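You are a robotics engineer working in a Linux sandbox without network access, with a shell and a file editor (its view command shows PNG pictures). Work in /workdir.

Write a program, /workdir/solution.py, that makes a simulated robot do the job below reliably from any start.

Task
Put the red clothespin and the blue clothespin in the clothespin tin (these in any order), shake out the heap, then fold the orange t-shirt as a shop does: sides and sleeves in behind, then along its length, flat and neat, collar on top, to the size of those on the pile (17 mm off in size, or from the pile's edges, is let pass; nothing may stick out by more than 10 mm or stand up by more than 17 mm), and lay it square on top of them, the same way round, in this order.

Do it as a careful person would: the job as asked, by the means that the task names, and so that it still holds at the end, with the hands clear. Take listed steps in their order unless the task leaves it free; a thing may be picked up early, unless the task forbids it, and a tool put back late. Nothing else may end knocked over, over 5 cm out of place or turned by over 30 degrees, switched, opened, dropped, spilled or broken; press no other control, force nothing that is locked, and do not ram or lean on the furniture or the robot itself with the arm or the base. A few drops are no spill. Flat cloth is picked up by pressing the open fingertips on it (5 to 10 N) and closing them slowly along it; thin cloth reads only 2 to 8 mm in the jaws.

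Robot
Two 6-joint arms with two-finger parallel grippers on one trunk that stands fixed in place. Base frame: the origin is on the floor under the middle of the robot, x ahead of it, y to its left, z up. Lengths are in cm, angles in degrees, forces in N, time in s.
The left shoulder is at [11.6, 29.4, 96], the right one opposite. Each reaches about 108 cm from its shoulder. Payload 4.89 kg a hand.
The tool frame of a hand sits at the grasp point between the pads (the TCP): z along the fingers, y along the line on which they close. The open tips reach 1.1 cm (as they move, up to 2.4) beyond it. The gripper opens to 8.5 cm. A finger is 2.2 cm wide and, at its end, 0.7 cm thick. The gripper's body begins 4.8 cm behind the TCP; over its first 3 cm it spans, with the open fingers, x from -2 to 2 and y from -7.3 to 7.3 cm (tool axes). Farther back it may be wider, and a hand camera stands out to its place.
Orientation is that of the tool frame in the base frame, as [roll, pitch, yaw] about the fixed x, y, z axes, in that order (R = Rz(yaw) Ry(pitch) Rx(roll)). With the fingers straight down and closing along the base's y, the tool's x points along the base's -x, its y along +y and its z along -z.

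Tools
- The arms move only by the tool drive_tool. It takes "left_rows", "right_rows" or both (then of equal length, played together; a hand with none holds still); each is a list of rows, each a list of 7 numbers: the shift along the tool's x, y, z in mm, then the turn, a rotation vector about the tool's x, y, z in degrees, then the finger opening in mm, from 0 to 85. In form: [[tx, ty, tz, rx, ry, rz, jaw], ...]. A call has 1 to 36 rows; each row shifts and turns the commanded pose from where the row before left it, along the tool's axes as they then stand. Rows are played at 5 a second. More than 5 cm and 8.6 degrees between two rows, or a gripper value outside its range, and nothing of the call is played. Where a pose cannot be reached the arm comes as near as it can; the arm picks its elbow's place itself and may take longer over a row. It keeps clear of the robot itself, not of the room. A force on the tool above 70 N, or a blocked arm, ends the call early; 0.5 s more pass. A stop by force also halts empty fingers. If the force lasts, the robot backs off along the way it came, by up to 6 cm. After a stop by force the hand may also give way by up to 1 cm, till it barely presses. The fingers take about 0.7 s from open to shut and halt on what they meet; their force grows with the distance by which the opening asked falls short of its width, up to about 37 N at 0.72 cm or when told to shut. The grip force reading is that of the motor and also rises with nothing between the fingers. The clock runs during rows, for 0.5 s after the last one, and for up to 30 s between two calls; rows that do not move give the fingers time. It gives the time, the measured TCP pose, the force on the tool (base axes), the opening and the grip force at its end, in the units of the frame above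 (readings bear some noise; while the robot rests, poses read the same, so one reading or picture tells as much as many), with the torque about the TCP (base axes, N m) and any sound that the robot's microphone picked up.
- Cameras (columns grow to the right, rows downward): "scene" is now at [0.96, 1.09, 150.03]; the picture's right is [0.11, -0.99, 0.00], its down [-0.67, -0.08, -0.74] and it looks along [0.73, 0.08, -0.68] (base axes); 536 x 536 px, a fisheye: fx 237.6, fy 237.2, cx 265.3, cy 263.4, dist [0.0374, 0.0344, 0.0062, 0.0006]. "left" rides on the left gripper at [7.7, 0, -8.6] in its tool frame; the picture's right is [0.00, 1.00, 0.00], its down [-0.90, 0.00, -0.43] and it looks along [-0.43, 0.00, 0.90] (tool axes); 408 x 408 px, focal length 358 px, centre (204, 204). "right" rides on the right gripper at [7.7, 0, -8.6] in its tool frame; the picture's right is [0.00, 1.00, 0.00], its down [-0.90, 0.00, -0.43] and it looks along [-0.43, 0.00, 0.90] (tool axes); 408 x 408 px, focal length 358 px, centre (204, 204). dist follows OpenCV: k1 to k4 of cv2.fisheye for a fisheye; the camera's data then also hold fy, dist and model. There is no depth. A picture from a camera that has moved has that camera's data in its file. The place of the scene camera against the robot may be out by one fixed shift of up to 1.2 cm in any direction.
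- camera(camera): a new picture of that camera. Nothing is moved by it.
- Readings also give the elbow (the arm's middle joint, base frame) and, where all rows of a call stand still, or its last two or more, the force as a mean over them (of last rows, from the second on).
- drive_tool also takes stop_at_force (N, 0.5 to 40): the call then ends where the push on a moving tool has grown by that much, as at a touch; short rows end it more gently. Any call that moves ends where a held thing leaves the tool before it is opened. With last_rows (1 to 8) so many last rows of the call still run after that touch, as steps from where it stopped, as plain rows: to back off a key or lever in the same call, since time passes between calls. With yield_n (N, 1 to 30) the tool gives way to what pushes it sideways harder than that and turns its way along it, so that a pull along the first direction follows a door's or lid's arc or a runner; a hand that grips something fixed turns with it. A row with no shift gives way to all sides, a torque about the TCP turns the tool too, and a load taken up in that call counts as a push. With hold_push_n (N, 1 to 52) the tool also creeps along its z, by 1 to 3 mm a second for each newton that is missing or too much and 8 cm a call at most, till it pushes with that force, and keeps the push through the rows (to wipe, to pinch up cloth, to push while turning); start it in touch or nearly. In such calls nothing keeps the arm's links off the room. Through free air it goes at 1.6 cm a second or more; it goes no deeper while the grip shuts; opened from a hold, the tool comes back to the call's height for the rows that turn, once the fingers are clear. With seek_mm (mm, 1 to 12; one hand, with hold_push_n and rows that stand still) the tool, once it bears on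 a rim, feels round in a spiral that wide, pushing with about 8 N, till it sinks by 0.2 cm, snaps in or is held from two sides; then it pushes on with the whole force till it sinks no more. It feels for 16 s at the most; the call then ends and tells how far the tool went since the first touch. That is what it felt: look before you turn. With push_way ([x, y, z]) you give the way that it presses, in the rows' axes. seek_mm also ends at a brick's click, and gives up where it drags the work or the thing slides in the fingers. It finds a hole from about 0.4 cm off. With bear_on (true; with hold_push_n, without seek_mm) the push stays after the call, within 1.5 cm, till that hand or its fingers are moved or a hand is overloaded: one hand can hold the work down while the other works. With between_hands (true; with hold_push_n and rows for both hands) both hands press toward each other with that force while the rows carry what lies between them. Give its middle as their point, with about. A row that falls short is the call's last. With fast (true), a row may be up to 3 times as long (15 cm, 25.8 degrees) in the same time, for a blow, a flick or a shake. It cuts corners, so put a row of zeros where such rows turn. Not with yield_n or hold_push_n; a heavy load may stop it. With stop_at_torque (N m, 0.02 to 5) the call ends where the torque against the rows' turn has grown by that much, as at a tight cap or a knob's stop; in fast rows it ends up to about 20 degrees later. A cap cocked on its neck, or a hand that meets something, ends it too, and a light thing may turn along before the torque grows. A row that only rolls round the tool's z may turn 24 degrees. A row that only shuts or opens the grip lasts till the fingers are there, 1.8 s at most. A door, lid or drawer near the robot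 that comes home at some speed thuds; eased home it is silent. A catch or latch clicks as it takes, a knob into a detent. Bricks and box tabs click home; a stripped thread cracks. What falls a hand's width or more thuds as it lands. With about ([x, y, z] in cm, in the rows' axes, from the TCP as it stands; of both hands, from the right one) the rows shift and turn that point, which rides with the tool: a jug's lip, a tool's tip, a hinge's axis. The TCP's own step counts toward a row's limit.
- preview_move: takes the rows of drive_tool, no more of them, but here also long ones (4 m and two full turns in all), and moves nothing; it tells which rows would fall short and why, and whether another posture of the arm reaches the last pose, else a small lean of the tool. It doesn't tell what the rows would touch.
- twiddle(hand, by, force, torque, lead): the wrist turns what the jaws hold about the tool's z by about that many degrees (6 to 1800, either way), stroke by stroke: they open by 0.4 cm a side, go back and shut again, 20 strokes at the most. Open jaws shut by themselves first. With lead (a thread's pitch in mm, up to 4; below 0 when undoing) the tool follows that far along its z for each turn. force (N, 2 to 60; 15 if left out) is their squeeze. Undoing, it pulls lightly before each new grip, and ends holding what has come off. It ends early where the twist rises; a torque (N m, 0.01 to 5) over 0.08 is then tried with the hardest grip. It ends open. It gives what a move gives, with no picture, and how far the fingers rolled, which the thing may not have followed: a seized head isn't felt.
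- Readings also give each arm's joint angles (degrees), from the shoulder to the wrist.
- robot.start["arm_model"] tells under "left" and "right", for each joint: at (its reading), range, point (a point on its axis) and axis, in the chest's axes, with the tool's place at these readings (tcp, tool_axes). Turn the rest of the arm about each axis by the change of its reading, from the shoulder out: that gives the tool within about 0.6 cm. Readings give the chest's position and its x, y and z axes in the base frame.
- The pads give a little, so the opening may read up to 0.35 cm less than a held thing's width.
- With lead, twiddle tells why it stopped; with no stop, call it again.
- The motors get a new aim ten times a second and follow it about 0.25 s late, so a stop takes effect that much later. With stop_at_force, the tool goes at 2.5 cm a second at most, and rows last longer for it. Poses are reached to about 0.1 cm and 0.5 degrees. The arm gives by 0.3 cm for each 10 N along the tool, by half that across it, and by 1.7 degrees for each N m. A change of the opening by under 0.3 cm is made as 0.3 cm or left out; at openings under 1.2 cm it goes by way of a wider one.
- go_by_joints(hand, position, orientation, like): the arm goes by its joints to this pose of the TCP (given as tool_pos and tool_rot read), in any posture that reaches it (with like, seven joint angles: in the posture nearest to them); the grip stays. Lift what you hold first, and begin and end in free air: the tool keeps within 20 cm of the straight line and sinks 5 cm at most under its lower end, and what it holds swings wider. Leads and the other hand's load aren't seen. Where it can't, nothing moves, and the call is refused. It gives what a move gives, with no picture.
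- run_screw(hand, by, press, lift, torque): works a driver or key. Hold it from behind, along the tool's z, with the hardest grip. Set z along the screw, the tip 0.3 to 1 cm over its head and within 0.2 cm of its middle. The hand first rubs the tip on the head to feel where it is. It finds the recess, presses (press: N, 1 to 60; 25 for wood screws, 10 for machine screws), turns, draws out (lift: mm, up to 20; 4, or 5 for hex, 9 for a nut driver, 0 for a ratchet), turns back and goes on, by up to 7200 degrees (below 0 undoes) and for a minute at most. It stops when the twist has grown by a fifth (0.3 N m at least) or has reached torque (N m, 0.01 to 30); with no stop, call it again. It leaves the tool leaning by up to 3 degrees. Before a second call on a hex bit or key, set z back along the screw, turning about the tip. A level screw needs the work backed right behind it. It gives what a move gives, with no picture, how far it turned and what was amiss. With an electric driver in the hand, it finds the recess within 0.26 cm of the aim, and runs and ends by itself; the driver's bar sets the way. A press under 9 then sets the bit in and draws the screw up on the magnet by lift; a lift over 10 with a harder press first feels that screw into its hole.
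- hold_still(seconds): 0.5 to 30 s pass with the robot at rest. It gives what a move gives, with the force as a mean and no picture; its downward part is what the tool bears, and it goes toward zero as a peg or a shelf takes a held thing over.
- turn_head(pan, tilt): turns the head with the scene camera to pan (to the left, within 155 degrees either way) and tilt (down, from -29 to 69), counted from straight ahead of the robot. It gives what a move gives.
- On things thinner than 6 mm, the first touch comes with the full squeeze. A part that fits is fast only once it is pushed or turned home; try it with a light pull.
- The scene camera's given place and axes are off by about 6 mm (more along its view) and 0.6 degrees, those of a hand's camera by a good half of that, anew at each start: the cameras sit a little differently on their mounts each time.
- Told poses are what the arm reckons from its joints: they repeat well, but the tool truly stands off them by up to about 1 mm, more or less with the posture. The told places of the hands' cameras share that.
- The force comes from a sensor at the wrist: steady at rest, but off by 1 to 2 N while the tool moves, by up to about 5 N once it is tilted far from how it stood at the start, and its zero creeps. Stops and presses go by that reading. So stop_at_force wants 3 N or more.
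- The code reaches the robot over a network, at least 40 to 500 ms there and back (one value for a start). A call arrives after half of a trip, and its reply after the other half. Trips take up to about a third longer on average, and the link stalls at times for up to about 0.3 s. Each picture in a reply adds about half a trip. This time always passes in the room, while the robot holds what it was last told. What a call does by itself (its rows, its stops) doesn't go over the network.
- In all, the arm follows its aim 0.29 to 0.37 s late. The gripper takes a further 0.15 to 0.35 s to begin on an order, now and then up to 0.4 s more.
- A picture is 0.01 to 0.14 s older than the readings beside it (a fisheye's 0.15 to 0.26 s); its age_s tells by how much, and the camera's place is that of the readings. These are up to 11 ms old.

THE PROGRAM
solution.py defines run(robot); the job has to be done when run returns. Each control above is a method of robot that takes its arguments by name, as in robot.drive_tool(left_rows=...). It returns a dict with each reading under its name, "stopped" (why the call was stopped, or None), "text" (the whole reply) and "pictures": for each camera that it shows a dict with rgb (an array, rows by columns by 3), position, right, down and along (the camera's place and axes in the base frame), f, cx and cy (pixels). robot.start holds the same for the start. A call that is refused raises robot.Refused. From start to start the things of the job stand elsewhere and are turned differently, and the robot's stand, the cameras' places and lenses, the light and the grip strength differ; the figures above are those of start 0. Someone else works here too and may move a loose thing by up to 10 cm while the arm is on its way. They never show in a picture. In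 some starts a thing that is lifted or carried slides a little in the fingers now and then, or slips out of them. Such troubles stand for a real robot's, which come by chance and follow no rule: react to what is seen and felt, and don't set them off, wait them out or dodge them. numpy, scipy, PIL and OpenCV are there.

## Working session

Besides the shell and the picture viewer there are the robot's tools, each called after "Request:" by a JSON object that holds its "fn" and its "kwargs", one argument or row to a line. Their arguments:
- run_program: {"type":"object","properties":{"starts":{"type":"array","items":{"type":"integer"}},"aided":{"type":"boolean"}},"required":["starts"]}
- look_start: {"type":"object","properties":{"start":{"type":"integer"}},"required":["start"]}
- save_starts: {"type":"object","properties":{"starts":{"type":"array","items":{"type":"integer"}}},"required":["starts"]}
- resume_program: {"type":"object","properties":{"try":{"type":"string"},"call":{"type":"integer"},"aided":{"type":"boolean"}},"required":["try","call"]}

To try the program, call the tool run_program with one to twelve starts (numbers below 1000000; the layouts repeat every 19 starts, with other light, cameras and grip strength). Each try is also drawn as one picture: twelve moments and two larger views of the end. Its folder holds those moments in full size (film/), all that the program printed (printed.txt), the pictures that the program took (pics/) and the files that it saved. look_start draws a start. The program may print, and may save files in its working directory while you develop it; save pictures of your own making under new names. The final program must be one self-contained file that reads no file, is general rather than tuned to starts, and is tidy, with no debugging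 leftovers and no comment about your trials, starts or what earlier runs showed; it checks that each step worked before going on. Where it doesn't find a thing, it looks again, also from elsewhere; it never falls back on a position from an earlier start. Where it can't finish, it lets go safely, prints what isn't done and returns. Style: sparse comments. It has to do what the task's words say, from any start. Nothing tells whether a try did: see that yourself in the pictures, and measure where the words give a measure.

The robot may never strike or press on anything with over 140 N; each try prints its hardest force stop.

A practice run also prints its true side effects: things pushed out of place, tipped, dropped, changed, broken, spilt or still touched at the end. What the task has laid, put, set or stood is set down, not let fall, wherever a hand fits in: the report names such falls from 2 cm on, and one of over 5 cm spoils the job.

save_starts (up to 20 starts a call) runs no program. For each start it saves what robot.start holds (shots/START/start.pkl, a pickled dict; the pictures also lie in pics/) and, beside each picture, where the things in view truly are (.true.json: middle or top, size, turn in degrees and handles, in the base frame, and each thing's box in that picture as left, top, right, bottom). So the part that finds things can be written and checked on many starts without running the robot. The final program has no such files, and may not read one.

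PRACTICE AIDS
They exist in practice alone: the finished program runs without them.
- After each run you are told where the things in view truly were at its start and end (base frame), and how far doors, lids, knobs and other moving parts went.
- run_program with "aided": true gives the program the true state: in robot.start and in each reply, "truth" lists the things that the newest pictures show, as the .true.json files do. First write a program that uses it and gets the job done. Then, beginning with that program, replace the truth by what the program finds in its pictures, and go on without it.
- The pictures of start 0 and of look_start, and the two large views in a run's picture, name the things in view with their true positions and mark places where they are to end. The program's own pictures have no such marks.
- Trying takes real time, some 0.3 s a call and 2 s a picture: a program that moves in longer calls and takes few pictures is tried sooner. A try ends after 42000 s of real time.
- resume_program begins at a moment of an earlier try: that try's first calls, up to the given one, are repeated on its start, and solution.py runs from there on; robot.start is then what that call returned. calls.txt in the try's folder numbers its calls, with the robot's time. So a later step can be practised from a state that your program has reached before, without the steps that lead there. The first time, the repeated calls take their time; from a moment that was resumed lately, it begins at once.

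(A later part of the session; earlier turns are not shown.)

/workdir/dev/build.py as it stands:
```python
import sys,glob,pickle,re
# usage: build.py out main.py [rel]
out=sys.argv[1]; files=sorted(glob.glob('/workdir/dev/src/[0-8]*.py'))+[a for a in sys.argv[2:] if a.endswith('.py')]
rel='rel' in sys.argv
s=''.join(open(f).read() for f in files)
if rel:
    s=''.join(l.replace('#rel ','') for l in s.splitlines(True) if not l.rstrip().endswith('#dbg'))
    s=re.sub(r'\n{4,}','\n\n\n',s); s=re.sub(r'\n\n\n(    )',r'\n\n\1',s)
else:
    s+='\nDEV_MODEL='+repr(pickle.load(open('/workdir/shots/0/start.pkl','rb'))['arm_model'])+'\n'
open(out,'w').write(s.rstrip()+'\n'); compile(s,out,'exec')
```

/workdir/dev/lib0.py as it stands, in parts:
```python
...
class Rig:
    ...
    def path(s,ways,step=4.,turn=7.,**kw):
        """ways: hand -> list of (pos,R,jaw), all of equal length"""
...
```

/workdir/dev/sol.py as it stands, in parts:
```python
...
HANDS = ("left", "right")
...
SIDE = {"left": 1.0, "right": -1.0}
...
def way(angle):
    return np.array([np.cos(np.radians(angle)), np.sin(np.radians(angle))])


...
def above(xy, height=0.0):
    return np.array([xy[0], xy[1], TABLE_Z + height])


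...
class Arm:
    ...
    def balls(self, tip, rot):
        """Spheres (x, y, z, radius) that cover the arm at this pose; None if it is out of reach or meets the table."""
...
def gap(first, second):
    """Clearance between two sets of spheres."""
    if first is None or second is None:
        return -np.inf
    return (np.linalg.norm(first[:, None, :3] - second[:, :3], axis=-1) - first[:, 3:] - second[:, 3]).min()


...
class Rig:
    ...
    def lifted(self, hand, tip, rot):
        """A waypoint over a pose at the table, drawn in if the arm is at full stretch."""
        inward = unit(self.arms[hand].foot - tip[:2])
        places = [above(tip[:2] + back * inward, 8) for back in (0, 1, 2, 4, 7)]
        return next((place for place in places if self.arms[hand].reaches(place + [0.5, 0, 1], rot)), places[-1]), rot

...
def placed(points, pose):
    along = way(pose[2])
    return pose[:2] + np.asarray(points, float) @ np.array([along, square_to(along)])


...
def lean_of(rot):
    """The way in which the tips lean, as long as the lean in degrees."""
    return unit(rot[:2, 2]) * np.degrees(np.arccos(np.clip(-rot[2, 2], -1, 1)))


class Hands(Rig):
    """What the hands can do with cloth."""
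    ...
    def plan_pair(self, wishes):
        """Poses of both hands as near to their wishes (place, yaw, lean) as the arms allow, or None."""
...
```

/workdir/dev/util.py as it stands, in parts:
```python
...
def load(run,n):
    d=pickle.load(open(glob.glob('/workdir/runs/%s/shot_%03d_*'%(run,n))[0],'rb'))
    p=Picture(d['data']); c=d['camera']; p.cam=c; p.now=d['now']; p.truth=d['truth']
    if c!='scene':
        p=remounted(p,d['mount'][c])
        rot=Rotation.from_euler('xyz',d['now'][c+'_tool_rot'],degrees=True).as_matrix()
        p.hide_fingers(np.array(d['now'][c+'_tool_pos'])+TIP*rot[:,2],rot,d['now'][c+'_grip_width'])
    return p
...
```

```bash
cd /workdir; cat dev/world.py; cat dev/util.py dev/sheet2.py; ls shots | head -30
```

```text
"""Offline stand-in for the robot: own cloth model + renderer."""
import sys,pickle,os,numpy as np,cv2
sys.path.insert(0,'/workdir/dev')
from scipy.spatial.transform import Rotation as Rot
from jit import jit
from cloth import Cloth,f4,i4,OUT
import sol as S
cv2.setNumThreads(1)
@jit
def raster(P,T,nt,w,h,zb,tid,bary):
    for t in range(nt):
        a=P[T[3*t]]
        b=P[T[3*t+1]]
        c=P[T[3*t+2]]
        lo=min(a,min(b,c))
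        hi=max(a,max(b,c))
        if Z(lo)<=0.0: continue
        e=b-a
        f=c-a
        det=X(e)*Y(f)-Y(e)*X(f)
        if abs(det)<1e-6: continue
        for y in range(max(0,int(Y(lo))+1),min(h,int(Y(hi))+1)):
            for x in range(max(0,int(X(lo))+1),min(w,int(X(hi))+1)):
                dx=x-X(a)
                dy=y-Y(a)
                s=(dx*Y(f)-dy*X(f))/det
                u=(dy*X(e)-dx*Y(e))/det
                if s>=-0.001 and u>=-0.001 and s+u<=1.001:
                    q=vec((1.0-s-u)*Z(a),s*Z(b),u*Z(c))
                    z=X(q)+Y(q)+Z(q)
                    if z>zb[y*w+x]:
                        zb[y*w+x]=z
                        tid[y*w+x]=t
                        bary[y*w+x]=q/z
    return 0
def shirt_tex(base,front):
    im=np.zeros((460,540,3),np.uint8); im[:]=base; p=lambda a:np.round((np.array(a)+[27,1])*10).astype(np.int32); dk=tuple(int(c*.72) for c in base)
    cv2.polylines(im,[p([(-16,1.7),(16,1.7)])],0,dk,2)
    for s in(1,-1):
        cv2.polylines(im,[p([(16*s,24.8),(14.3*s,31),(14.7*s,38.4)]),p([(17.9*s,23.5),(24.4*s,31.5)])],0,dk,2)
    cv2.ellipse(im,tuple(map(int,p((0,42.5)))),(70,65 if front else 25),0,180,360,dk,2)
    if front:
        cv2.fillPoly(im,[p([(-4,23),(4,23),(4,27.5),(5,28),(-5,28),(-4,27.5)])],(70,55,55))
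        for x in(-3,0,3): cv2.polylines(im,[p([(x,30),(x+.4,31),(x-.4,32),(x,33)])],0,(225,215,200),4)
    return im.astype(np.float32)
TEX=[shirt_tex((190,110,50),0),shirt_tex((190,110,50),1),shirt_tex((60,100,150),1)]
def prism(poly,z0,z1):
    n=len(poly); V=np.r_[np.c_[poly,np.full(n,z0)],np.c_[poly,np.full(n,z1)],[[*np.mean(poly,0),z1]]]
    return V,np.array([t for i in range(n) for j in [(i+1)%n] for t in((i,j,n+j),(i,n+j,n+i),(n+i,n+j,2*n))])
def rot2(a): c,s=S.way(a); return np.array([[c,-s],[s,c]])
SQ=np.array([(-1,-1),(1,-1),(1,1),(-1,1)])/2
PILE=np.array([(-8.4,20.6),(8.4,20.6),(9.45,21.6),(9.45,40),(8.6,41),(7.2,41.8),(6,43.4),(3.5,42.3),(0,41.9),(-3.5,42.3),(-6,43.4),(-7.2,41.8),(-8.6,41),(-9.45,40),(-9.45,21.6)])
CAM=np.array([[0,1,0],[-.902,0,-.432],[-.432,0,.902]]).T
def ext(j): return np.interp(j,[30,45,60,85],[2.4,2.2,1.9,1.1])
class World:
    class Refused(Exception): pass
    def __init__(s,seed,state='heap',miss=0.0,slip=0.0,pins_done=False,**kw):
        s.rng=r=np.random.default_rng(seed); s.seed=seed; s.miss=miss; s.slip=slip
        s.base=pickle.load(open(f'/workdir/shots/{seed%19}/start.pkl','rb'))
        s.arms={h:S.Arm(s.base['arm_model'][h],np.array([0,0,96.])) for h in S.HANDS}
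        s.cmd={h:[np.array(s.base[h+'_tool_pos']),Rot.from_euler('xyz',s.base[h+'_tool_rot'],degrees=True).as_matrix(),85.] for h in S.HANDS}
        s.act={h:[v[0].copy(),v[1].copy(),85.] for h,v in s.cmd.items()}; s.free={h:v[0].copy() for h,v in s.cmd.items()}; s.mid={h:v[0].copy() for h,v in s.cmd.items()}
        s.F={h:np.zeros(3) for h in S.HANDS}; s.hold={h:None for h in S.HANDS}; s.t=0; s.busy=0; s.notes=[]; s.grips=0
        s.pile=(np.array([r.uniform(76,89.5),r.uniform(-42,-31)]),r.uniform(-107,-62)); pl=pickle.load(open('/workdir/dev/piles.pkl','rb')).get(seed%19); s.pile=(np.array(pl[0]),pl[1]-90) if pl else s.pile; s.tin=np.array([r.uniform(84,91),r.uniform(39,46)])
        s.pins={c:[np.array([x+r.uniform(-2,2),r.uniform(38,44),74.]),r.uniform(-110,-70)] for c,x in(('red',66),('blue',73.5))}
        if pins_done:
            for c,d in(('red',-1.25),('blue',1.25)): s.pins[c]=[np.r_[s.tin+[d,0],74.4],-90]
        s.pinned=None
        s.c=Cloth(**{**dict(bend=r.uniform(1.5,2.1),mu=r.uniform(.4,.6),mut=r.uniform(.7,.95)),**kw}); s.c.boxes([(np.r_[s.pile[0],79],s.pile[1],9.45,11.2,1.5),(np.r_[s.pile[0],74.8],s.pile[1],12,14,.8),(np.r_[s.tin,79],0,5,5,2.5)])
        s.awake=0; s.frames=[]; s.film=False
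        if isinstance(state,str) and state=='heap': s.heap()
        elif isinstance(state,str):
            uv=s.c.uv; P=np.c_[uv[:,1]-21,uv[:,0]]@rot2(r.uniform(-4,4)).T+[81+r.uniform(-1,1),9+r.uniform(-1,1)]; s.c.set(np.c_[P,np.full(len(P),74.2)])
        else: s.c.set(state)
        g=cv2.GaussianBlur(r.normal(0,1,(700,1200)).astype(np.float32),(0,0),sigmaX=14,sigmaY=2); g2=cv2.GaussianBlur(r.normal(0,1,(700,1200)).astype(np.float32),(0,0),2)
        s.table=(1+.06*g/g.std()+.03*g2/g2.std())[...,None]*np.float32([78,100,82])
        s.cast={c:r.uniform(.94,1.06,3)*r.uniform(.75,1.15) for c in('left','right','scene')}
        s.start=dict(s.reply(),arm_model=s.base['arm_model'],pictures={c:s.picture(c) for c in s.cast})
    def heap(s):
        f='/tmp/heap%d.npy'%(s.seed%40); r=np.random.default_rng(s.seed%40); c=s.c
        if not os.path.exists(f):
            P=np.c_[c.uv-(0,22),np.zeros(c.n)]@Rot.from_euler('z',r.uniform(0,6.3)).as_matrix().T; i=np.array([r.integers(c.n)])
            c.set(P-P[i]+[85,2,125]+r.normal(0,.03,P.shape))
            for k in range(150): c.step(i,np.array([[85,2,125]]))
            for k in range(130): c.step(i,np.array([[85+2*np.sin(k/12),2+2*np.sin(k/17),125-k/3]]))
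            for k in range(80): c.step()
            np.save(f,c.pos)
        P=np.load(f); P[:,:2]=(P[:,:2]-P[:,:2].mean(0))@rot2(s.rng.uniform(0,360)).T+[85.5,2.5]; c.set(P)
    def note(s,t):
        s.notes.append(t); print('  !!',t)
    def reply(s,stopped=None,text=''):
        d={'stopped':stopped,'text':text,'t':round(s.t,1),'chest position':[0,0,96.]}
        for h,(p,R,j) in s.act.items():
            d.update({h+'_tool_pos':p.round(2).tolist(),h+'_tool_rot':Rot.from_matrix(R).as_euler('xyz',degrees=True).round(2).tolist(),h+'_contact_force':(s.F[h]+s.rng.normal(0,.3,3)).round(1).tolist(),h+'_grip_width':round(j/10,2),h+'_finger_force':30. if s.cmd[h][2]<j-.5 or j<.1 else 0.})
        return d
    def floor(s,xy):
        l=np.abs(rot2(s.pile[1]).T@(xy-s.pile[0])); z=79 if l[0]<9.5 and l[1]<11.5 else 74.8 if l[0]<12 and l[1]<14 else 74.4 if np.linalg.norm(xy-s.tin)<5.5 else 74 if xy[0]>58 else 0
        return z
    def grab(s,h):
        p,R,j=s.act[h]; tip=p+R[:,2]*ext(j)
        for c,(q,a) in s.pins.items():
            l=(q-tip)@R
            if abs(l[0])<3 and abs(l[1])<j/20 and abs(l[2])<1.2 and abs(S.wrap(a-S.heading(R[:,0]),180))<25: return dict(pin=c,w=15.5,l=l*[1,0,1])
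        L=(s.c.pos-tip)@R; flat=abs(R[2,1])<.5
        if flat: i=np.where((np.abs(L[:,0])<1.25)&(np.abs(L[:,1])<j/20+.35)&(L[:,2]<.7+1.2*abs(R[2,0]))&(L[:,2]>-7))[0]
        else: i=np.where((np.abs(L[:,0])<1.25)&(np.abs(L[:,1])<j/20)&(L[:,2]<0)&(L[:,2]>-5))[0]
        o=s.hold[S.OTHER[h]]
        if o and 'i' in o: i=np.setdiff1d(i,o['i'])
        if not len(i): return dict(w=0)
        s.grips+=1; cl=[]
        for u in s.c.uv[i]:
            if all(np.linalg.norm(u-v)>5 for v in cl): cl.append(u)
        print('GRAB',h,[u.round().astype(int).tolist() for u in cl])
        if s.rng.random()<s.miss: print('  (missed)'); return dict(w=0)
        a=L[i]; b=a.copy()
        if flat:
            up=np.minimum(s.c.pos[i,2]-s.c.pos[i,2].min(),3)*.4; sg=np.clip(a[:,1]/.5,-1,1)
            b[:,1]=sg*(.18+up); b[:,2]=-(j/20+.35-np.abs(a[:,1]))*.9-up-.1
            w=np.clip(len(i)*.6,1.2,12)
        else:
            y=a[:,1]-np.polyval(np.polyfit(a[:,2],a[:,1],1),a[:,2]) if len(i)>3 else a[:,1]*0
            b[:,1]=y*.9; w=np.clip(np.ptp(y)*6,1.2,20)
        return dict(i=i,a=a,b=b,j=j,w=w,u=0,flat=flat)
    def tick(s,aim):
        """0.02 s"""
        s.t+=.02; idx=[];tg=[]
        for h,(p,R,j) in aim.items():
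            A=s.act[h]; s.mid[h]+=(p-s.mid[h])*.25; s.free[h]+=(s.mid[h]-s.free[h])*.25
            if np.abs(A[1]-R).max()>1e-5: U,_,V=np.linalg.svd(A[1]+(R-A[1])*.16); A[1]=U@V
            H=s.hold[h]
            if j<A[2]-2 and H is None and j<A[2]*.8 and (j<16 or s.F[h][2]>1): H=s.hold[h]=s.grab(h)
            A[2]=max(A[2]+np.clip(j-A[2],-2,2.4),H['w'] if H else 0)
            tip=s.free[h]+A[1][:,2]*ext(A[2]); low=tip[2]-1.1*abs(A[1][2,0])-abs(A[1][2,1])*(A[2]/20+.7)
            fl=s.floor(tip[:2])
            if low<fl+2 and abs(A[1][2,1])<.5 and not H:
                P=s.c.pos; fl+=min(1.2,.05*((np.abs(P[:,:2]-tip[:2])<1.2).all(1)).sum())
            pen=max(0,fl+.05-low)
            if pen>2.4: s.note('rammed %s %s'%(h,tip.round(1))) if not s.notes or 'rammed' not in s.notes[-1] else 0
            A[0]=s.free[h]+[0,0,pen]; s.F[h]=np.array([0,0,pen/.03]); tip=tip+[0,0,pen]
            if H and 'i' in H:
                u=np.clip((H['j']-A[2])/(H['j']-H['w']+1e-6),0,1); opening=j>A[2]-.01 and j>H['w']+1 and u<H['u']+1e-6 and H['u']>.9
                H['u']=max(u,H['u'])
                if opening and (pen<.02 or abs(j-A[2])<.01 or u==0): H=s.hold[h]=None
                elif u>.99 and tip[2]>84 and s.rng.random()<s.slip*.02: s.hold[h]=dict(w=0); s.lost=h; print('  (slipped)')
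                else: idx.append(H['i']); tg.append(tip+(H['a']+(H['b']-H['a'])*u)@A[1].T)
            elif H and j>H['w']+3 and j>=A[2]:
                if 'pin' in H:
                    q=s.pins[H['pin']][0]; z=s.floor(q[:2])
                    if q[2]-z>2: s.note('pin dropped')
                    q[2]=z
                s.hold[h]=None
            elif H and 'pin' in H: s.pins[H['pin']]=[tip+A[1]@H['l'],S.heading(A[1][:,0])]
        if len(idx)==2:
            D=tg[0][:,None]-tg[1]; d=np.linalg.norm(D,axis=2); rest=np.linalg.norm(s.c.uv[idx[0]][:,None]-s.c.uv[idx[1]],axis=2); f=max(0,(d-rest).max())*2.5; v=S.unit(D.mean((0,1)))
            s.F['left']=s.F['left']-f*v; s.F['right']=s.F['right']+f*v
            if f>22: s.note('torn from grip'); s.hold['right']=dict(w=0); s.lost='right'
        if idx:
            s.awake=45; i=np.concatenate(idx); t=np.vstack(tg); s.c.step(i,(s.c.pos[i]+t)/2); s.c.step(i,t)
        elif s.awake: s.awake-=1; s.c.step(); s.c.step()
        if s.awake:
            s.busy+=.02
            if s.film and round(s.busy/.02)%25==0: s.frames.append((s.t,s.c.pos,{h:[v[0].copy(),v[1].copy(),v[2]] for h,v in s.act.items()}))
    def drive_tool(s,left_rows=None,right_rows=None,fast=False,stop_at_force=None,hold_push_n=None,last_rows=0):
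        rows={h:r for h,r in(('left',left_rows),('right',right_rows)) if r}; n=len(next(iter(rows.values()))); assert 1<=n<=36 and all(len(r)==n for r in rows.values())
        for r in sum(rows.values(),[]):
            if np.linalg.norm(r[:3])>(150 if fast else 50) or np.linalg.norm(r[3:6])>(25.8 if fast else 8.6) or not 0<=r[6]<=85: raise s.Refused(str(r))
        for _ in range(8): s.tick(s.cmd)
        F0={h:s.F[h].copy() for h in rows}; stopped=None; text=''; s.lost=None
        for k in range(n):
            old={h:list(v) for h,v in s.cmd.items()}; new=dict(old); T=.2
            for h in rows:
                r=np.array(rows[h][k]); p,R,j=old[h]; new[h]=[p+R@r[:3]/10,R@Rot.from_rotvec(r[3:6],degrees=True).as_matrix(),r[6]]
                if stop_at_force: T=max(T,np.linalg.norm(r[:3])/25)
                if np.linalg.norm(r[:6])<.5 and abs(j-r[6])>1: T=max(T,.6)
                if hold_push_n: new[h][0]=new[h][0]+R[:,2]*np.clip((hold_push_n-s.F[h][2])*.025,-.3,.3)
            B={h:s.arms[h].balls(v[0]+2.4*v[1][:,2],v[1]) for h,v in new.items()}
            bad=[h for h in B if B[h] is None and s.arms[h].solve(*new[h][:2]) is None]
            if bad or (all(b is not None for b in B.values()) and S.gap(*B.values())<0):
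                text='%s hand out of reach, approached as far as the arm can: row %d (short by 1 cm)'%((bad or list(rows))[0],k+1); s.note(('reach %s '%bad if bad else 'arms meet ')+str({h:(v[0].round().tolist(),S.attitude(v[1]).round().tolist()) for h,v in new.items()})); break
            m=round(T/.02)
            for q in range(1,m+1):
                s.cmd={h:[old[h][0]+(new[h][0]-old[h][0])*q/m,old[h][1]+(new[h][1]-old[h][1])*q/m,new[h][2]] for h in old}; s.tick(s.cmd)
                for h in rows:
                    if stop_at_force and np.linalg.norm(s.F[h])-np.linalg.norm(F0[h])>stop_at_force: stopped='stopped in row %d (%s hand): the force on the tool changed by as much as was asked'%(k+1,h)
                    if np.linalg.norm(s.F[h])>70: stopped='stopped: the force on the tool passed its limit'; s.note('force')
                if s.lost: stopped='stopped in row %d (%s hand): the held thing left the tool'%(k+1,s.lost)
                if stopped: break
            if stopped:
                for h in rows: s.cmd[h][0]=s.free[h].copy(); s.cmd[h][1]=s.act[h][1].copy()
                break
        for _ in range(25): s.tick(s.cmd)
        for h in rows: s.act[h][1]=s.cmd[h][1].copy()
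        return s.reply(stopped,text)
    def hold_still(s,seconds):
        for _ in range(int(seconds/.02)): s.tick(s.cmd)
        return s.reply()
    def turn_head(s,**k): return s.reply()
    def meshes(s,act):
        M=[]; c,a=s.pile; R=rot2(a)
        M.append((*prism(SQ*[24,28]@R.T+c,74,74.8),(205,203,195))); M.append((*prism((PILE-[-.3,32.3])*.94@R.T+c,74.8,76.9),(170,150,50)))
        M.append((*prism((PILE-[0,32])*.94@R.T+c,76.9,78.2),'pile'))
        ring=np.array([S.way(a) for a in range(0,360,15)])*5.5+s.tin; V,T=prism(ring,74,79); M.append((V,T[np.arange(len(T))%3<2],(165,163,150))); M.append((*prism(ring,74,74.4),(135,133,122)))
        for k,(p,a) in s.pins.items(): M.append((*prism(SQ*[7.4,1.6]@rot2(a).T+p[:2],p[2],p[2]+1.5),(185,55,50) if k=='red' else (45,90,165)))
        for h,(p,R,j) in act.items():
            for sg in(1,-1): V,T=prism(SQ*[2.2,.7]+[0,sg*(j/20+.35)],-4.8,ext(j)); M.append((V@R.T+p,T,(35,35,35)))
            V,T=prism(SQ*[4,9],-12,-6); M.append((V@R.T+p,T,(35,35,35)))
        return M
    def render(s,pic,P=None,act=None):
        P=s.c.pos if P is None else P; M=[(P,s.c.T,'cloth')]+s.meshes(act or s.act); h,w=pic.rgb.shape[:2]
        off=np.cumsum([0]+[len(m[0]) for m in M]); V=np.vstack([m[0] for m in M]); T=i4(np.vstack([m[1]+o for m,o in zip(M,off)])); obj=np.repeat(np.arange(len(M)),[len(m[1]) for m in M])
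        z=(V-pic.place)@pic.axes[:,2]; Q=f4(np.c_[pic.project(V),np.where(z>.6,1/np.maximum(z,.6),-1)])
        rays=pic.rays(np.stack(np.meshgrid(np.arange(w),np.arange(h)),-1)); d=(73.9-pic.place[2])/np.minimum(rays[...,2],-1e-3); G=pic.place+rays*d[...,None]
        on=(G[...,0]>58)&(G[...,0]<128)&(np.abs(G[...,1])<60)
        im=cv2.remap(s.table,((G[...,1]+60)*10).astype(np.float32),((G[...,0]-58)*10).astype(np.float32),cv2.INTER_LINEAR,borderMode=cv2.BORDER_REFLECT); im[~on]=(125,122,118)
        zb=np.where(on,1/(d*(rays@pic.axes[:,2])),0).astype(np.float32).ravel(); tid=np.full(h*w,-1,np.int32); bary=np.zeros((h*w,4),np.float32)
        raster(Q,T,len(T),w,h,zb,tid,bary)
        N=np.cross(V[T[:,1]]-V[T[:,0]],V[T[:,2]]-V[T[:,0]]); VN=np.zeros_like(P); [np.add.at(VN,s.c.T[:,k],N[:len(s.c.T)]) for k in range(3)]
        k=np.where(tid>=0)[0]; t=tid[k]; b=bary[k,:3,None]; n=S.unit(N[t]); ry=rays.reshape(-1,3)[k]; facing=(n*ry).sum(1)<0
        col=np.array([(0,0,0) if isinstance(m[2],str) else m[2] for m in M],np.float32)[obj[t]]; X=(V[T[t]]*b).sum(1)
        look=lambda tex,uv:tex[np.clip((uv[:,1]+1)*10,0,459).astype(int),np.clip((uv[:,0]+27)*10,0,539).astype(int)]
        c=obj[t]==0; uv=(s.c.uv[T[t[c]]]*b[c]).sum(1); col[c]=np.where(facing[c,None],look(TEX[1],uv),look(TEX[0],uv)); n[c]=S.unit((VN[T[t[c]]]*b[c]).sum(1))
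        c=obj[t]==3; col[c]=look(TEX[2],(X[c,:2]-s.pile[0])@rot2(s.pile[1])+[0,32])
        n*=np.where(facing,1,-1)[:,None]; im=im.reshape(-1,3); im[k]=col*(.62+.38*(n@S.unit([-.3,.2,1])))[:,None]
        Z=np.full(h*w,74,np.float32); Z[k]=np.clip(X[:,2],74,84); Z=Z.reshape(h,w); ao=np.clip(1-.45*np.maximum(cv2.GaussianBlur(Z,(0,0),5)-Z,0),.55,1)
        return im.reshape(h,w,3)*ao[...,None]
    def picture(s,cam):
        if cam=='scene': d=dict(s.base['pictures']['scene'])
        else:
            p,R,_=s.act[cam]; A=R@CAM; d=dict(rgb=np.zeros((408,408,3),np.uint8),position=p+R@[7.7,0,-8.6],right=A[:,0],down=A[:,1],along=A[:,2],f=358.,cx=204.,cy=204.)
        im=cv2.GaussianBlur(s.render(S.Picture(d)),(0,0),.6)*s.cast[cam]
        d['rgb']=np.clip(im+s.rng.normal(0,2,im.shape),0,255).astype(np.uint8); return d
    def camera(s,camera):
        for _ in range(10): s.tick(s.cmd)
        return {'pictures':{camera:s.picture(camera)},'truth':[dict(name='mesh',pos=s.c.pos)]}
    def view(s,P=None,act=None,eye=(25,-25,135),at=(80,3,84),size=300,f=1.1):
        z=S.unit(np.array(at)-eye); x=S.unit(np.cross(z,[0,0,1])); d=dict(rgb=np.zeros((size,size,3),np.uint8),position=eye,right=x,down=np.cross(z,x),along=z,f=size*f,cx=size/2,cy=size/2)
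        return np.clip(s.render(S.Picture(d),P,act),0,255).astype(np.uint8)
import sys,glob;sys.path.insert(0,'/workdir/dev')
from sol import *
def load(run,n):
    d=pickle.load(open(glob.glob('/workdir/runs/%s/shot_%03d_*'%(run,n))[0],'rb'))
    p=Picture(d['data']); c=d['camera']; p.cam=c; p.now=d['now']; p.truth=d['truth']
    if c!='scene':
        p=remounted(p,d['mount'][c])
        rot=Rotation.from_euler('xyz',d['now'][c+'_tool_rot'],degrees=True).as_matrix()
        p.hide_fingers(np.array(d['now'][c+'_tool_pos'])+TIP*rot[:,2],rot,d['now'][c+'_grip_width'])
    return p
def save(ims,cols,out='/tmp/o.png'):
    ims=[np.clip(i,0,255).astype(np.uint8) for i in ims]
    ims=[np.dstack([i]*3) if i.ndim==2 else i for i in ims]
    H=max(i.shape[0] for i in ims);W=max(i.shape[1] for i in ims)
    ims=[np.pad(i,((0,H-i.shape[0]),(0,W-i.shape[1]),(0,0))) for i in ims]
    ims+=[ims[0]*0]*(-len(ims)%cols)
    cv2.imwrite(out,np.vstack([np.hstack(ims[i:i+cols]) for i in range(0,len(ims),cols)])[...,::-1])
def px(grid,xy): 
    c=grid.cells(np.asarray(xy)[...,:2]); return np.round(c[...,::-1]).astype(int)
MOUNTS=pickle.load(open('/workdir/dev/mounts.pkl','rb'))
def old_sight(r,n):
    return Sight([remounted(p,MOUNTS[r][p.cam]) for p in (load('005_start%d'%r,n-2),load('005_start%d'%r,n-1))])
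def draw(s,pose=None,text='',box=(52,116,-22,52),scale=1):
    im=np.clip(s.rgb,0,255).astype(np.uint8).copy(); g=s.grid
    cv2.polylines(im,[px(g,s.edge)],1,(0,255,255),1)
    if pose is not None:
        for p,d in zip(px(g,placed(SEAM,pose)),s.misfit(pose)[0]): cv2.circle(im,tuple(map(int,p)),1,(0,255,0) if d<1 else (255,0,255),-1)
    a,b=px(g,(box[1],box[3])),px(g,(box[0],box[2])); im=cv2.resize(im[a[1]:b[1],a[0]:b[0]],None,fx=scale,fy=scale,interpolation=cv2.INTER_AREA)
    for i,t in enumerate(text.split('\n')): cv2.putText(im,t,(3,14+15*i),0,0.45,(255,255,0),1)
    return im
import sys,glob,cv2,numpy as np
# sheet2.py cols scale files...
cols,scale=int(sys.argv[1]),float(sys.argv[2]); ims=[]
for f in sys.argv[3:]:
    im=cv2.imread(f)
    if im is None: continue
    im=cv2.resize(im,None,fx=scale,fy=scale,interpolation=cv2.INTER_AREA); cv2.putText(im,f.split('start')[-1].replace('top_','')[:-4],(3,13),0,0.45,(0,255,255),1); ims.append(im)
H=max(i.shape[0] for i in ims);W=max(i.shape[1] for i in ims); ims=[np.pad(i,((0,H-i.shape[0]),(0,W-i.shape[1]),(0,0))) for i in ims]; ims+=[ims[0]*0]*(-len(ims)%cols)
cv2.imwrite('/tmp/o.png',np.vstack([np.hstack(ims[i:i+cols]) for i in range(0,len(ims),cols)]))
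0
1
10
11
12
13
14
15
16
17
18
19
2
3
4
5
6
7
8
9
```

View /workdir/start0/pics/000_scene.png

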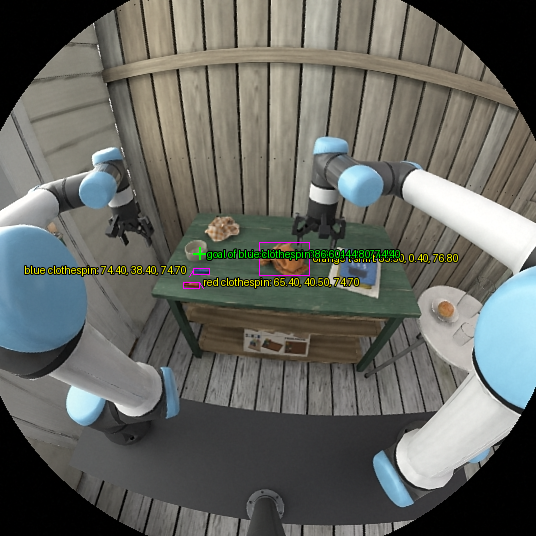

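```bash
cd /workdir; ls runs/005_start3 runs/005_start3/film | head -80; cat runs/005_start3/log.txt | head -100; python3 -c "
import pickle;p=pickle.load(open('dev/piles.pkl','rb'));print(p)"; cat shots/0/pics/000_scene.true.json | head -c 3000
```

```text
runs/005_start3:
calls.txt
film
film.png
log.txt
pics
printed.txt
shot_000_left.pkl
shot_001_right.pkl
shot_002_scene.pkl
shot_003_left.pkl
shot_004_right.pkl
shot_005_scene.pkl
shot_006_left.pkl
shot_007_right.pkl
shot_008_scene.pkl
shot_009_scene.pkl
shot_010_left.pkl
shot_011_right.pkl
shot_012_scene.pkl
shot_013_scene.pkl
shot_014_left.pkl
shot_015_right.pkl
shot_016_scene.pkl
shot_017_scene.pkl
shot_018_left.pkl
shot_019_right.pkl
shot_020_left.pkl
shot_021_right.pkl
shot_022_scene.pkl
solution.py
top_002.png
top_005.png
top_008.png
top_012.png
top_016.png
top_020.png

runs/005_start3/film:
00_0s.png
01_15s.png
02_25s.png
03_60s.png
04_75s.png
05_82s.png
06_96s.png
07_104s.png
08_116s.png
09_138s.png
10_148s.png
11_151s.png
{'open': 30, 'rows': 6, 'force': 7, 'shake': None}
[3.3|10]   drive7  left [63.93, 25.9, 116.02] [179.8, -0.1, -180.0] F [0.0, 0.3, 0.3] w 8.52 0.1
[3.3|10]   drive7  right [63.96, -6.0, 116.0] [-180.0, 0.0, -180.0] F [-0.3, 0.3, -0.5] w 8.52 0.1
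  shot 0 left ([[87.8, 8.7, 74.2], [79.0, 5.9, 74.2], [76.3, 2.9, 74.1], [94.2, 6.8, 74.1]], [83.7, -7.5, 74.2], 0.2, 81.3)
  shot 1 right ([[87.8, 8.7, 74.2], [79.0, 5.9, 74.2], [76.3, 2.9, 74.1], [94.2, 6.8, 74.1]], [83.7, -7.5, 74.2], 0.2, 81.3)
area 321.7200000000001
PINCH {'left': (array([82.81392685, -8.51273663]), 145.71618314492545)} {'left': 40.71618314492545}
[7.6|137]   drive16  left [83.46, -8.14, 74.31] [-180.0, 4.9, -139.4] F [0.6, -0.1, 3.2] w 3.04 0.0
[15.4|542]   drive8  left [83.34, -8.09, 74.35] [-179.5, 5.3, -139.3] F [0.2, 0.4, 5.2] w 0.48 5.6
[17.1|626]   drive2  left [83.34, -8.12, 79.99] [-179.6, 5.2, -139.3] F [0.4, -0.5, 0.2] w 0.29 43.2
GRIP 0 {'left': 0.29}
[18.4|685]   drive12  left [81.0, -7.75, 88.36] [-174.8, 5.3, -138.9] F [0.3, -0.4, -0.4] w 0.29 43.1
  text: ['left hand out of reach, approached as far as the arm can: row 3 (row 3: the arm would meet the other arm; short by 3.8 cm and 2.0 degrees)']
  shot 2 scene ([[87.6, 5.7, 74.2], [78.3, 5.4, 74.2], [78.6, -0.4, 74.1], [93.5, 2.8, 74.1]], [82.4, -8.5, 86.7], 0.21, 89.5)
[22.4|868]   drive14  left [68.02, 43.98, 76.89] [-180.0, 0.1, -139.5] F [0.4, -1.0, 0.2] w 4.0 0.1
[25.3|916]   drive11  left [64.07, 26.05, 116.08] [179.9, -0.2, -179.8] F [0.0, -0.1, -0.3] w 8.52 0.0
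[25.3|916]   drive11  right [63.98, -6.0, 115.98] [-180.0, 0.0, -180.0] F [0.3, 0.5, -0.2] w 8.52 0.0
  shot 3 left ([[79.3, 25.4, 79.8], [70.5, 22.9, 75.7], [61.0, 28.6, 74.1], [81.5, 24.4, 79.3]], [68.9, 42.1, 75.1], 0.29, 82.2)
  shot 4 right ([[79.3, 25.4, 79.8], [70.5, 22.9, 75.7], [61.0, 28.6, 74.1], [81.5, 24.4, 79.3]], [68.9, 42.1, 75.1], 0.29, 82.2)
area 441.68000000000006
PINCH {'left': (array([84.06296358, 26.44301961]), 241.699244233994)} {'left': -28.300755766006006}
[29.0|960]   drive13  left [84.19, 26.27, 74.01] [180.0, 0.1, 151.5] F [0.5, -0.6, 0.6] w 3.04 0.3
[55.6|3038]   drive8  left [84.05, 26.47, 73.97] [180.0, -0.1, 151.6] F [0.2, -0.2, 3.0] w 0.12 42.6
[56.7|3104]   drive2  left [84.04, 26.46, 79.92] [180.0, 0.0, 151.6] F [-0.2, 0.0, -0.5] w 0.12 42.5
GRIP 0 {'left': 0.12}
[60.2|3229]   drive15  left [71.96, -2.03, 126.12] [-174.1, 31.3, 152.7] F [8.5, 14.8, -8.0] w 0.12 42.6
  text: ['left hand out of reach, approached as far as the arm can: row 14 (row 14: the arm would meet the other arm; short by 2.6 cm and 1.0 degrees)']
  shot 5 scene ([[76.5, -3.6, 95.7], [71.0, -1.7, 79.6], [64.5, 2.5, 81.3], [69.7, -3.6, 126.2]], [62.1, -6.6, 103.8], 0.14, 128.3)
[64.9|3468]   drive17  left [66.7, 48.06, 77.85] [179.6, -0.3, 152.7] F [0.0, 0.4, 0.5] w 4.04 0.1
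[67.8|3562]   drive11  left [64.05, 25.86, 115.99] [179.5, 0.0, -179.9] F [-0.4, 0.3, -0.3] w 8.52 0.0
[67.8|3562]   drive11  right [63.97, -5.89, 116.0] [180.0, 0.0, 180.0] F [0.7, 0.3, -0.3] w 8.52 0.1
  shot 6 left ([[71.4, 20.5, 79.4], [72.7, 6.4, 74.4], [63.1, 8.2, 74.4], [65.7, 48.9, 78.2]], [57.2, 27.9, 74.3], 0.41, 79.4)
  shot 7 right ([[71.4, 20.5, 79.4], [72.7, 6.4, 74.4], [63.1, 8.2, 74.4], [65.7, 48.9, 78.2]], [57.2, 27.9, 74.3], 0.41, 79.4)
area 609.2000000000002
PINCH {'right': (array([72.97362313,  7.54590609]), 207.80960605662412), 'left': (array([64.06442483, 48.44957921]), 12.186951506201325)} {'right': -62.19039394337588, 'left': -77.81304849379868}
[71.6|3631]   drive14  right [72.99, 7.53, 74.19] [179.9, -0.1, 117.6] F [-0.1, 0.0, 3.1] w 3.0 0.4
[71.6|3631]   drive14  left [64.12, 48.24, 74.14] [179.9, 0.4, 102.2] F [-0.8, 0.2, 9.9] w 3.08 0.3
[75.3|3916]   drive8  right [73.04, 7.55, 74.23] [179.9, 0.2, 118.1] F [-0.8, 1.2, 5.7] w 0.2 42.9
[75.3|3916]   drive8  left [64.1, 48.43, 74.21] [-179.9, 0.2, 101.9] F [1.0, -0.5, 7.9] w 1.92 38.2
[76.4|4029]   drive2  right [72.96, 7.55, 79.76] [-179.9, 0.4, 118.1] F [0.1, 0.6, -0.5] w 0.2 42.6
[76.4|4029]   drive2  left [64.01, 48.41, 79.91] [-179.8, 0.1, 102.0] F [-0.1, -0.4, -0.8] w 1.92 38.5
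GRIP 0 {'right': 0.2, 'left': 1.92}
[79.2|4320]   drive10  left [90.11, 31.59, 108.07] [-177.5, 19.7, 180.0] F [-0.3, -3.5, -0.8] w 1.92 38.2
[79.2|4320]   drive10  right [90.05, -10.12, 108.04] [170.4, 23.3, 177.7] F [1.5, 4.5, -1.0] w 0.2 43.0
  shot 8 scene ([[88.3, 14.7, 94.9], [91.2, -10.1, 108.2], [95.1, 8.4, 82.1], [90.2, 32.5, 108.0]], [94.0, 30.1, 94.1], 0.18, 112.4)
[81.5|4455]   drive21 {'stop_at_force': 3} left [90.06, 34.24, 108.04] [-177.5, 19.6, -179.5] F [-0.5, -2.8, -0.4] w 1.92 37.8
[81.5|4455]   drive21 {'stop_at_force': 3} right [90.03, -12.6, 108.04] [170.5, 23.3, 177.7] F [0.7, 4.3, -0.2] w 0.2 42.5
  stopped: stopped in row 8 (right hand): the force on the tool changed by as much as was asked; the commanded pose now lies on the row's line, as far along as the tool got
SPAN 46.8441225398275
  shot 9 scene ([[88.1, 12.1, 93.9], [91.2, -12.6, 108.2], [93.4, 4.3, 81.9], [90.2, 35.1, 108.0]], [93.0, 27.5, 90.4], 0.17, 111.8)
[82.5|4517]   drive1  left [89.98, 33.96, 107.99] [-177.5, 19.6, -179.4] F [0.0, -2.5, -0.4] w 1.92 37.8
[82.5|4517]   drive1  right [90.02, -11.96, 108.0] [170.5, 23.4, 177.6] F [0.6, 3.4, -0.9] w 0.2 42.5
[86.4|4719]   drive13  left [63.06, 34.23, 75.31] [179.9, 30.2, 179.8] F [0.1, 0.3, 0.8] w 3.52 0.0
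[86.4|4719]   drive13  right [62.88, -12.07, 75.48] [179.9, 30.0, -179.6] F [0.7, 0.9, -0.2] w 3.52 0.1
[89.5|4786]   drive11  left [64.02, 25.92, 115.95] [179.7, 0.0, -179.8] F [0.2, 0.0, 0.1] w 8.52 0.0
[89.5|4786]   drive11  right [64.07, -5.96, 115.99] [179.9, -0.1, 180.0] F [0.0, 0.3, -0.4] w 8.52 0.1
  shot 10 left ([[72.9, 13.7, 74.1], [57.3, -5.6, 74.1], [88.4, 3.9, 74.1], [62.4, 36.0, 75.4]], [80.7, 28.8, 74.2], 0.57, 78.7)
  shot 11 right ([[72.9, 13.7, 74.1], [57.3, -5.6, 74.1], [88.4, 3.9, 74.1], [62.4, 36.0, 75.4]], [80.7, 28.8, 74.2], 0.57, 78.7)
area 851.7200000000001
KIND sleeve [array([63.49670085, 34.09284315]), array([86.39233524,  4.79960114])]
PINCH {'left': (array([63.49670085, 34.09284315]), 218.01122745602814), 'right': (array([86.39233524,  4.79960114]), 218.01122745602814)} {'left': -51.98877254397189, 'right': 143.01122745602814}
[95.6|4971]   drive22  left [63.64, 33.99, 74.2] [179.8, 0.3, 128.1] F [1.2, -0.5, 6.1] w 3.28 1.7
[95.6|4971]   drive22  right [87.35, 3.94, 74.36] [180.0, -10.0, -37.1] F [0.5, 0.2, 3.8] w 3.04 0.3
[99.1|5359]   drive8  left [63.46, 34.07, 74.17] [-179.8, -0.2, 128.0] F [0.7, -1.0, 6.4] w 2.92 30.1
[99.1|5359]   drive8  right [87.34, 4.2, 74.4] [180.0, -10.1, -37.0] F [-0.3, 0.3, 6.2] w 0.23 42.7
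[100.7|5493]   drive2  left [63.42, 34.16, 80.04] [-179.9, -0.1, 128.0] F [0.3, -0.3, -0.2] w 0.33 7.4
[100.7|5493]   drive2  right [87.17, 4.12, 80.01] [179.8, -10.0, -37.0] F [-0.2, 0.3, -1.0] w 0.23 42.8
GRIP 0 {'left': 0.33, 'right': 0.23}
[103.7|5713]   drive11  left [92.13, 29.47, 117.96] [145.7, 4.5, 88.5] F [-0.5, 0.2, 0.1] w 0.33 6.5
[103.7|5713]   drive11  right [91.92, -7.52, 118.02] [-136.7, 14.4, -83.9] F [1.1, 2.0, -1.8] w 0.23 42.6
  shot 12 scene ([[92.8, 27.3, 88.4], [89.1, -2.2, 85.4], [92.7, -8.5, 117.5], [91.8, 32.5, 118.4]], [98.4, 12.4, 105.7], 0.23, 119.4)
[107.3|5853]   drive21 {'stop_at_force': 3} left [92.09, 35.3, 117.88] [145.6, 4.7, 88.5] F [0.5, -1.5, 0.4] w 0.33 7.0
[107.3|5853]   drive21 {'stop_at_force': 3} right [92.01, -13.22, 118.03] [-136.7, 14.3, -83.8] F [1.1, 2.9, -1.3] w 0.23 42.6
  stopped: stopped in row 14 (left hand): the force on the tool changed by as much as was asked; the commanded pose now lies on the row's line, as far along as the tool got
SPAN 48.525943107465665
  shot 13 scene ([[89.8, 25.7, 90.0], [91.3, -3.0, 87.7], [92.8, -14.1, 117.5], [92.3, 38.0, 118.3]], [92.1, 12.4, 111.0], 0.14, 120.0)
[108.3|5893]   drive1  left [92.05, 34.8, 118.0] [145.6, 4.6, 88.6] F [0.3, -0.3, 0.4] w 0.33 6.3
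[108.3|5893]   drive1  right [91.98, -12.79, 118.01] [-136.6, 14.3, -83.8] F [0.9, 2.2, -1.7] w 0.23 42.8
[112.6|6048]   drive15  left [62.11, 34.83, 75.46] [149.8, -0.1, 89.7] F [0.0, 0.5, 0.6] w 3.52 0.1
[112.6|6048]   drive15  right [61.85, -12.49, 75.68] [-150.2, 0.1, -90.3] F [0.8, 0.6, -0.7] w 3.52 0.0
[116.1|6115]   drive14  left [64.05, 26.1, 116.08] [179.8, 0.1, -179.6] F [0.5, 0.1, -0.2] w 8.52 0.0
[116.1|6115]   drive14  right [63.92, -6.02, 115.98] [179.9, -0.2, 179.8] F [0.2, 0.3, -0.5] w 8.52 0.1
  shot 14 left ([[79.2, 25.9, 74.1], [81.4, -1.8, 75.2], [60.3, -10.0, 74.8], [69.5, 36.6, 75.8]], [69.0, 14.2, 75.6], 0.53, 77.9)
  shot 15 right ([[79.2, 25.9, 74.1], [81.4, -1.8, 75.2], [60.3, -10.0, 74.8], [69.5, 36.6, 75.8]], [69.0, 14.2, 75.6], 0.53, 77.9)
area 790.3200000000002
KIND hem [array([78.19992457, 23.9404467 ]), array([79.64305044, -0.47594251])]
PINCH {'left': (array([78.19992457, 23.9404467 ]), 183.38252060787667), 'right': (array([79.64305044, -0.47594251]), 183.38252060787667)} {'left': -86.61747939212333, 'right': 93.38252060787667}
[120.4|6156]   drive16  left [78.14, 23.67, 74.14] [180.0, 0.5, 93.4] F [-0.8, -0.5, 5.5] w 3.04 0.0
[120.4|6156]   drive16  right [79.87, -0.43, 74.19] [-179.7, -0.2, -86.4] F [0.0, 0.5, 3.1] w 3.04 0.8
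[133.3|6745]   drive8  left [78.25, 23.92, 74.27] [180.0, -0.5, 93.1] F [1.0, -0.1, 6.4] w 0.6 4.7
[133.3|6745]   drive8  right [79.65, -0.44, 74.26] [-179.9, 0.0, -86.4] F [-0.1, -0.2, 6.2] w 0.36 42.9
[134.9|6812]   drive2  left [78.15, 24.03, 79.79] [180.0, -0.5, 93.1] F [0.3, 0.0, 0.2] w 0.29 42.7
[134.9|6812]   drive2  right [79.6, -0.51, 79.86] [179.8, 0.1, -86.4] F [0.3, 0.4, -0.6] w 0.29 42.5
GRIP 0 {'left': 0.29, 'right': 0.29}
[137.7|6932]   drive10  left [92.12, 23.38, 118.0] [145.7, 7.0, 88.1] F [0.2, 0.2, 0.0] w 0.29 42.8
[137.7|6932]   drive10  right [92.0, -1.4, 118.04] [-132.5, 18.6, -81.8] F [1.2, 2.0, -2.1] w 0.29 42.9
  shot 16 scene ([[92.3, 25.7, 117.0], [94.0, -2.5, 118.3], [94.6, -4.2, 84.0], [95.6, 27.5, 85.9]], [93.3, 14.6, 79.6], 0.14, 119.2)
[139.3|6995]   drive20 {'stop_at_force': 3} left [92.08, 24.37, 117.94] [145.6, 7.0, 88.1] F [0.4, -1.4, 0.8] w 0.29 42.7
[139.3|6995]   drive20 {'stop_at_force': 3} right [91.91, -2.34, 118.02] [-132.5, 18.6, -81.8] F [1.1, 3.6, -1.9] w 0.29 42.8
  stopped: stopped in row 4 (left hand): the force on the tool changed by as much as was asked; the commanded pose now lies on the row's line, as far along as the tool got
{2: ([76.0, -34.6], 3.0), 6: ([87.2, -29.9], 7.0), 0: ([83.2, -34.7], -16.0), 1: ([78.2, -35.1], 18.0), 3: ([86.6, -36.8], -11.0), 4: ([84.6, -39.5], 1.0), 5: ([87.1, -39.1], -2.0), 7: ([89.5, -34.5], 28.0), 8: ([83.1, -37.5], -17.0), 9: ([79.6, -41.9], -13.0), 10: ([78.5, -29.9], 12.0), 11: ([76.7, -39.9], 0.0), 13: ([87.5, -36.7], 11), 14: ([78.4, -41.7], 21), 15: ([85.3, -36.1], 9), 16: ([77.4, -39.6], -4), 17: ([76.7, -41.8], -3), 18: ([76.7, -31.3], 0)}
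{"time_s": 0.0, "things": [{"name": "red clothespin", "centre": [65.4, 40.5, 74.7], "size": [7.4, 1.8, 1.5], "yaw": -92.0, "tilt": 0, "foot_top_z": [74.0, 75.5], "box": [183, 282, 199, 288]}, {"name": "clothespin tin inside", "top": [86.6, 44.8, 74.4], "size": [7.2, 7.2], "yaw": -106.0}, {"name": "blue clothespin", "centre": [74.4, 38.4, 74.7], "size": [7.4, 1.8, 1.5], "yaw": -90.0, "tilt": 0, "foot_top_z": [74.0, 75.5], "box": [193, 268, 209, 274]}, {"name": "orange t-shirt", "centre": [85.5, 0.4, 76.8], "corners": [[82.0, -11.1, 75.2], [96.3, 3.4, 75.1], [85.2, 13.0, 74.7], [76.2, -3.2, 77.8]], "top_z": 81.3, "own_corners": [[86.4, -6.1, 74.2], [93.2, 0.1, 74.2], [94.5, 3.9, 74.1], [79.8, -7.0, 74.1]], "lies_open": 0.2, "neck": [83.4, 10.4, 74.2], "box": [259, 242, 309, 275]}]}
```

```bash
cd /workdir; cat > /tmp/t1.py <<'E'
import sys; sys.path.insert(0,'/workdir/dev')
from sol import *
import pickle
class R: pass
r=R(); r.start=pickle.load(open('/workdir/shots/0/start.pkl','rb'))
h=Hands(r); piles=pickle.load(open('/workdir/dev/piles.pkl','rb'))
packet=np.array([83,10.5,90.]); long,wide=22.3,18.3
for inn in (2,4,5):
  half=wide/2-inn; ahead=way(90)
  for diag in (0,15):
    places = {k: above(placed((1.1, -SIDE[k] * half), packet)) for k in HANDS}
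    poses = h.plan_pair({k: (places[k], SIDE[k]*diag, 15 * ahead) for k in HANDS})
    print(inn,diag,poses and {k:(p.round(1).tolist(),lean_of(q).round().tolist()) for k,(p,q) in poses.items()}, poses and gap(*[h.arms[k].balls(*h.lifted(k,*poses[k])) for k in HANDS]))
E
python3 dev/build.py dev/sol.py; python3 /tmp/t1.py; python3 - <<'E'
import pickle
s=pickle.load(open('/workdir/shots/0/start.pkl','rb')); print(s['arm_model']['left'])
E
```

```text
2 0 {'left': ([90.2, 11.6, 74.0], [0.0, -5.0]), 'right': ([75.8, 11.6, 74.0], [20.0, 35.0])} 4.804380167948058
2 15 {'left': ([90.2, 11.6, 74.0], [0.0, 5.0]), 'right': ([75.8, 11.6, 74.0], [30.0, 15.0])} 4.481983210954354
4 0 None None
4 15 None None
5 0 None None
5 15 None None
{'at': [-23.99, -6.66, 0.0, 104.42, 97.73, 90.0, -23.96], 'range': [[-170.0, 170.0], [-95.0, 112.0], [0.0, 0.0], [2.0, 164.0], [-66.0, 273.0], [-170.0, 170.0], [-175.0, 175.0]], 'point': [[6.0, 42.0, 0.0], [11.61, 29.39, 0.0], [11.61, 29.39, 0.0], [1.78, 39.36, 42.21], [37.27, 55.15, 36.92], [42.43, 43.54, 36.92], [51.56, 47.61, 26.92]], 'axis': [[0.0, 0.0, -1.0], [-0.4065, 0.9136, 0.0], [0.0, 0.0, 0.0], [-0.4065, 0.9136, 0.0], [0.4065, -0.9136, 0.0], [0.9136, 0.4065, -0.0004], [0.0004, 0.0002, 1.0]], 'slides': [False, False, False, False, False, False, False], 'tcp': [51.56, 47.6, 12.71], 'tool_axes': [[-1.0, -0.0005, 0.0004], [-0.0005, 1.0, -0.0002], [-0.0004, -0.0002, -1.0]]}
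```

```bash
cd /workdir; python3 dev/sheet2.py 4 0.8 $(ls runs/005_start{1,3,4,6}/top_*.png | awk -F/ '{a[$2]=a[$2]" "$0} END{for(k in a){n=split(a[k],b," "); print b[n-1],b[n]}}')
```

```text
(no output)
```

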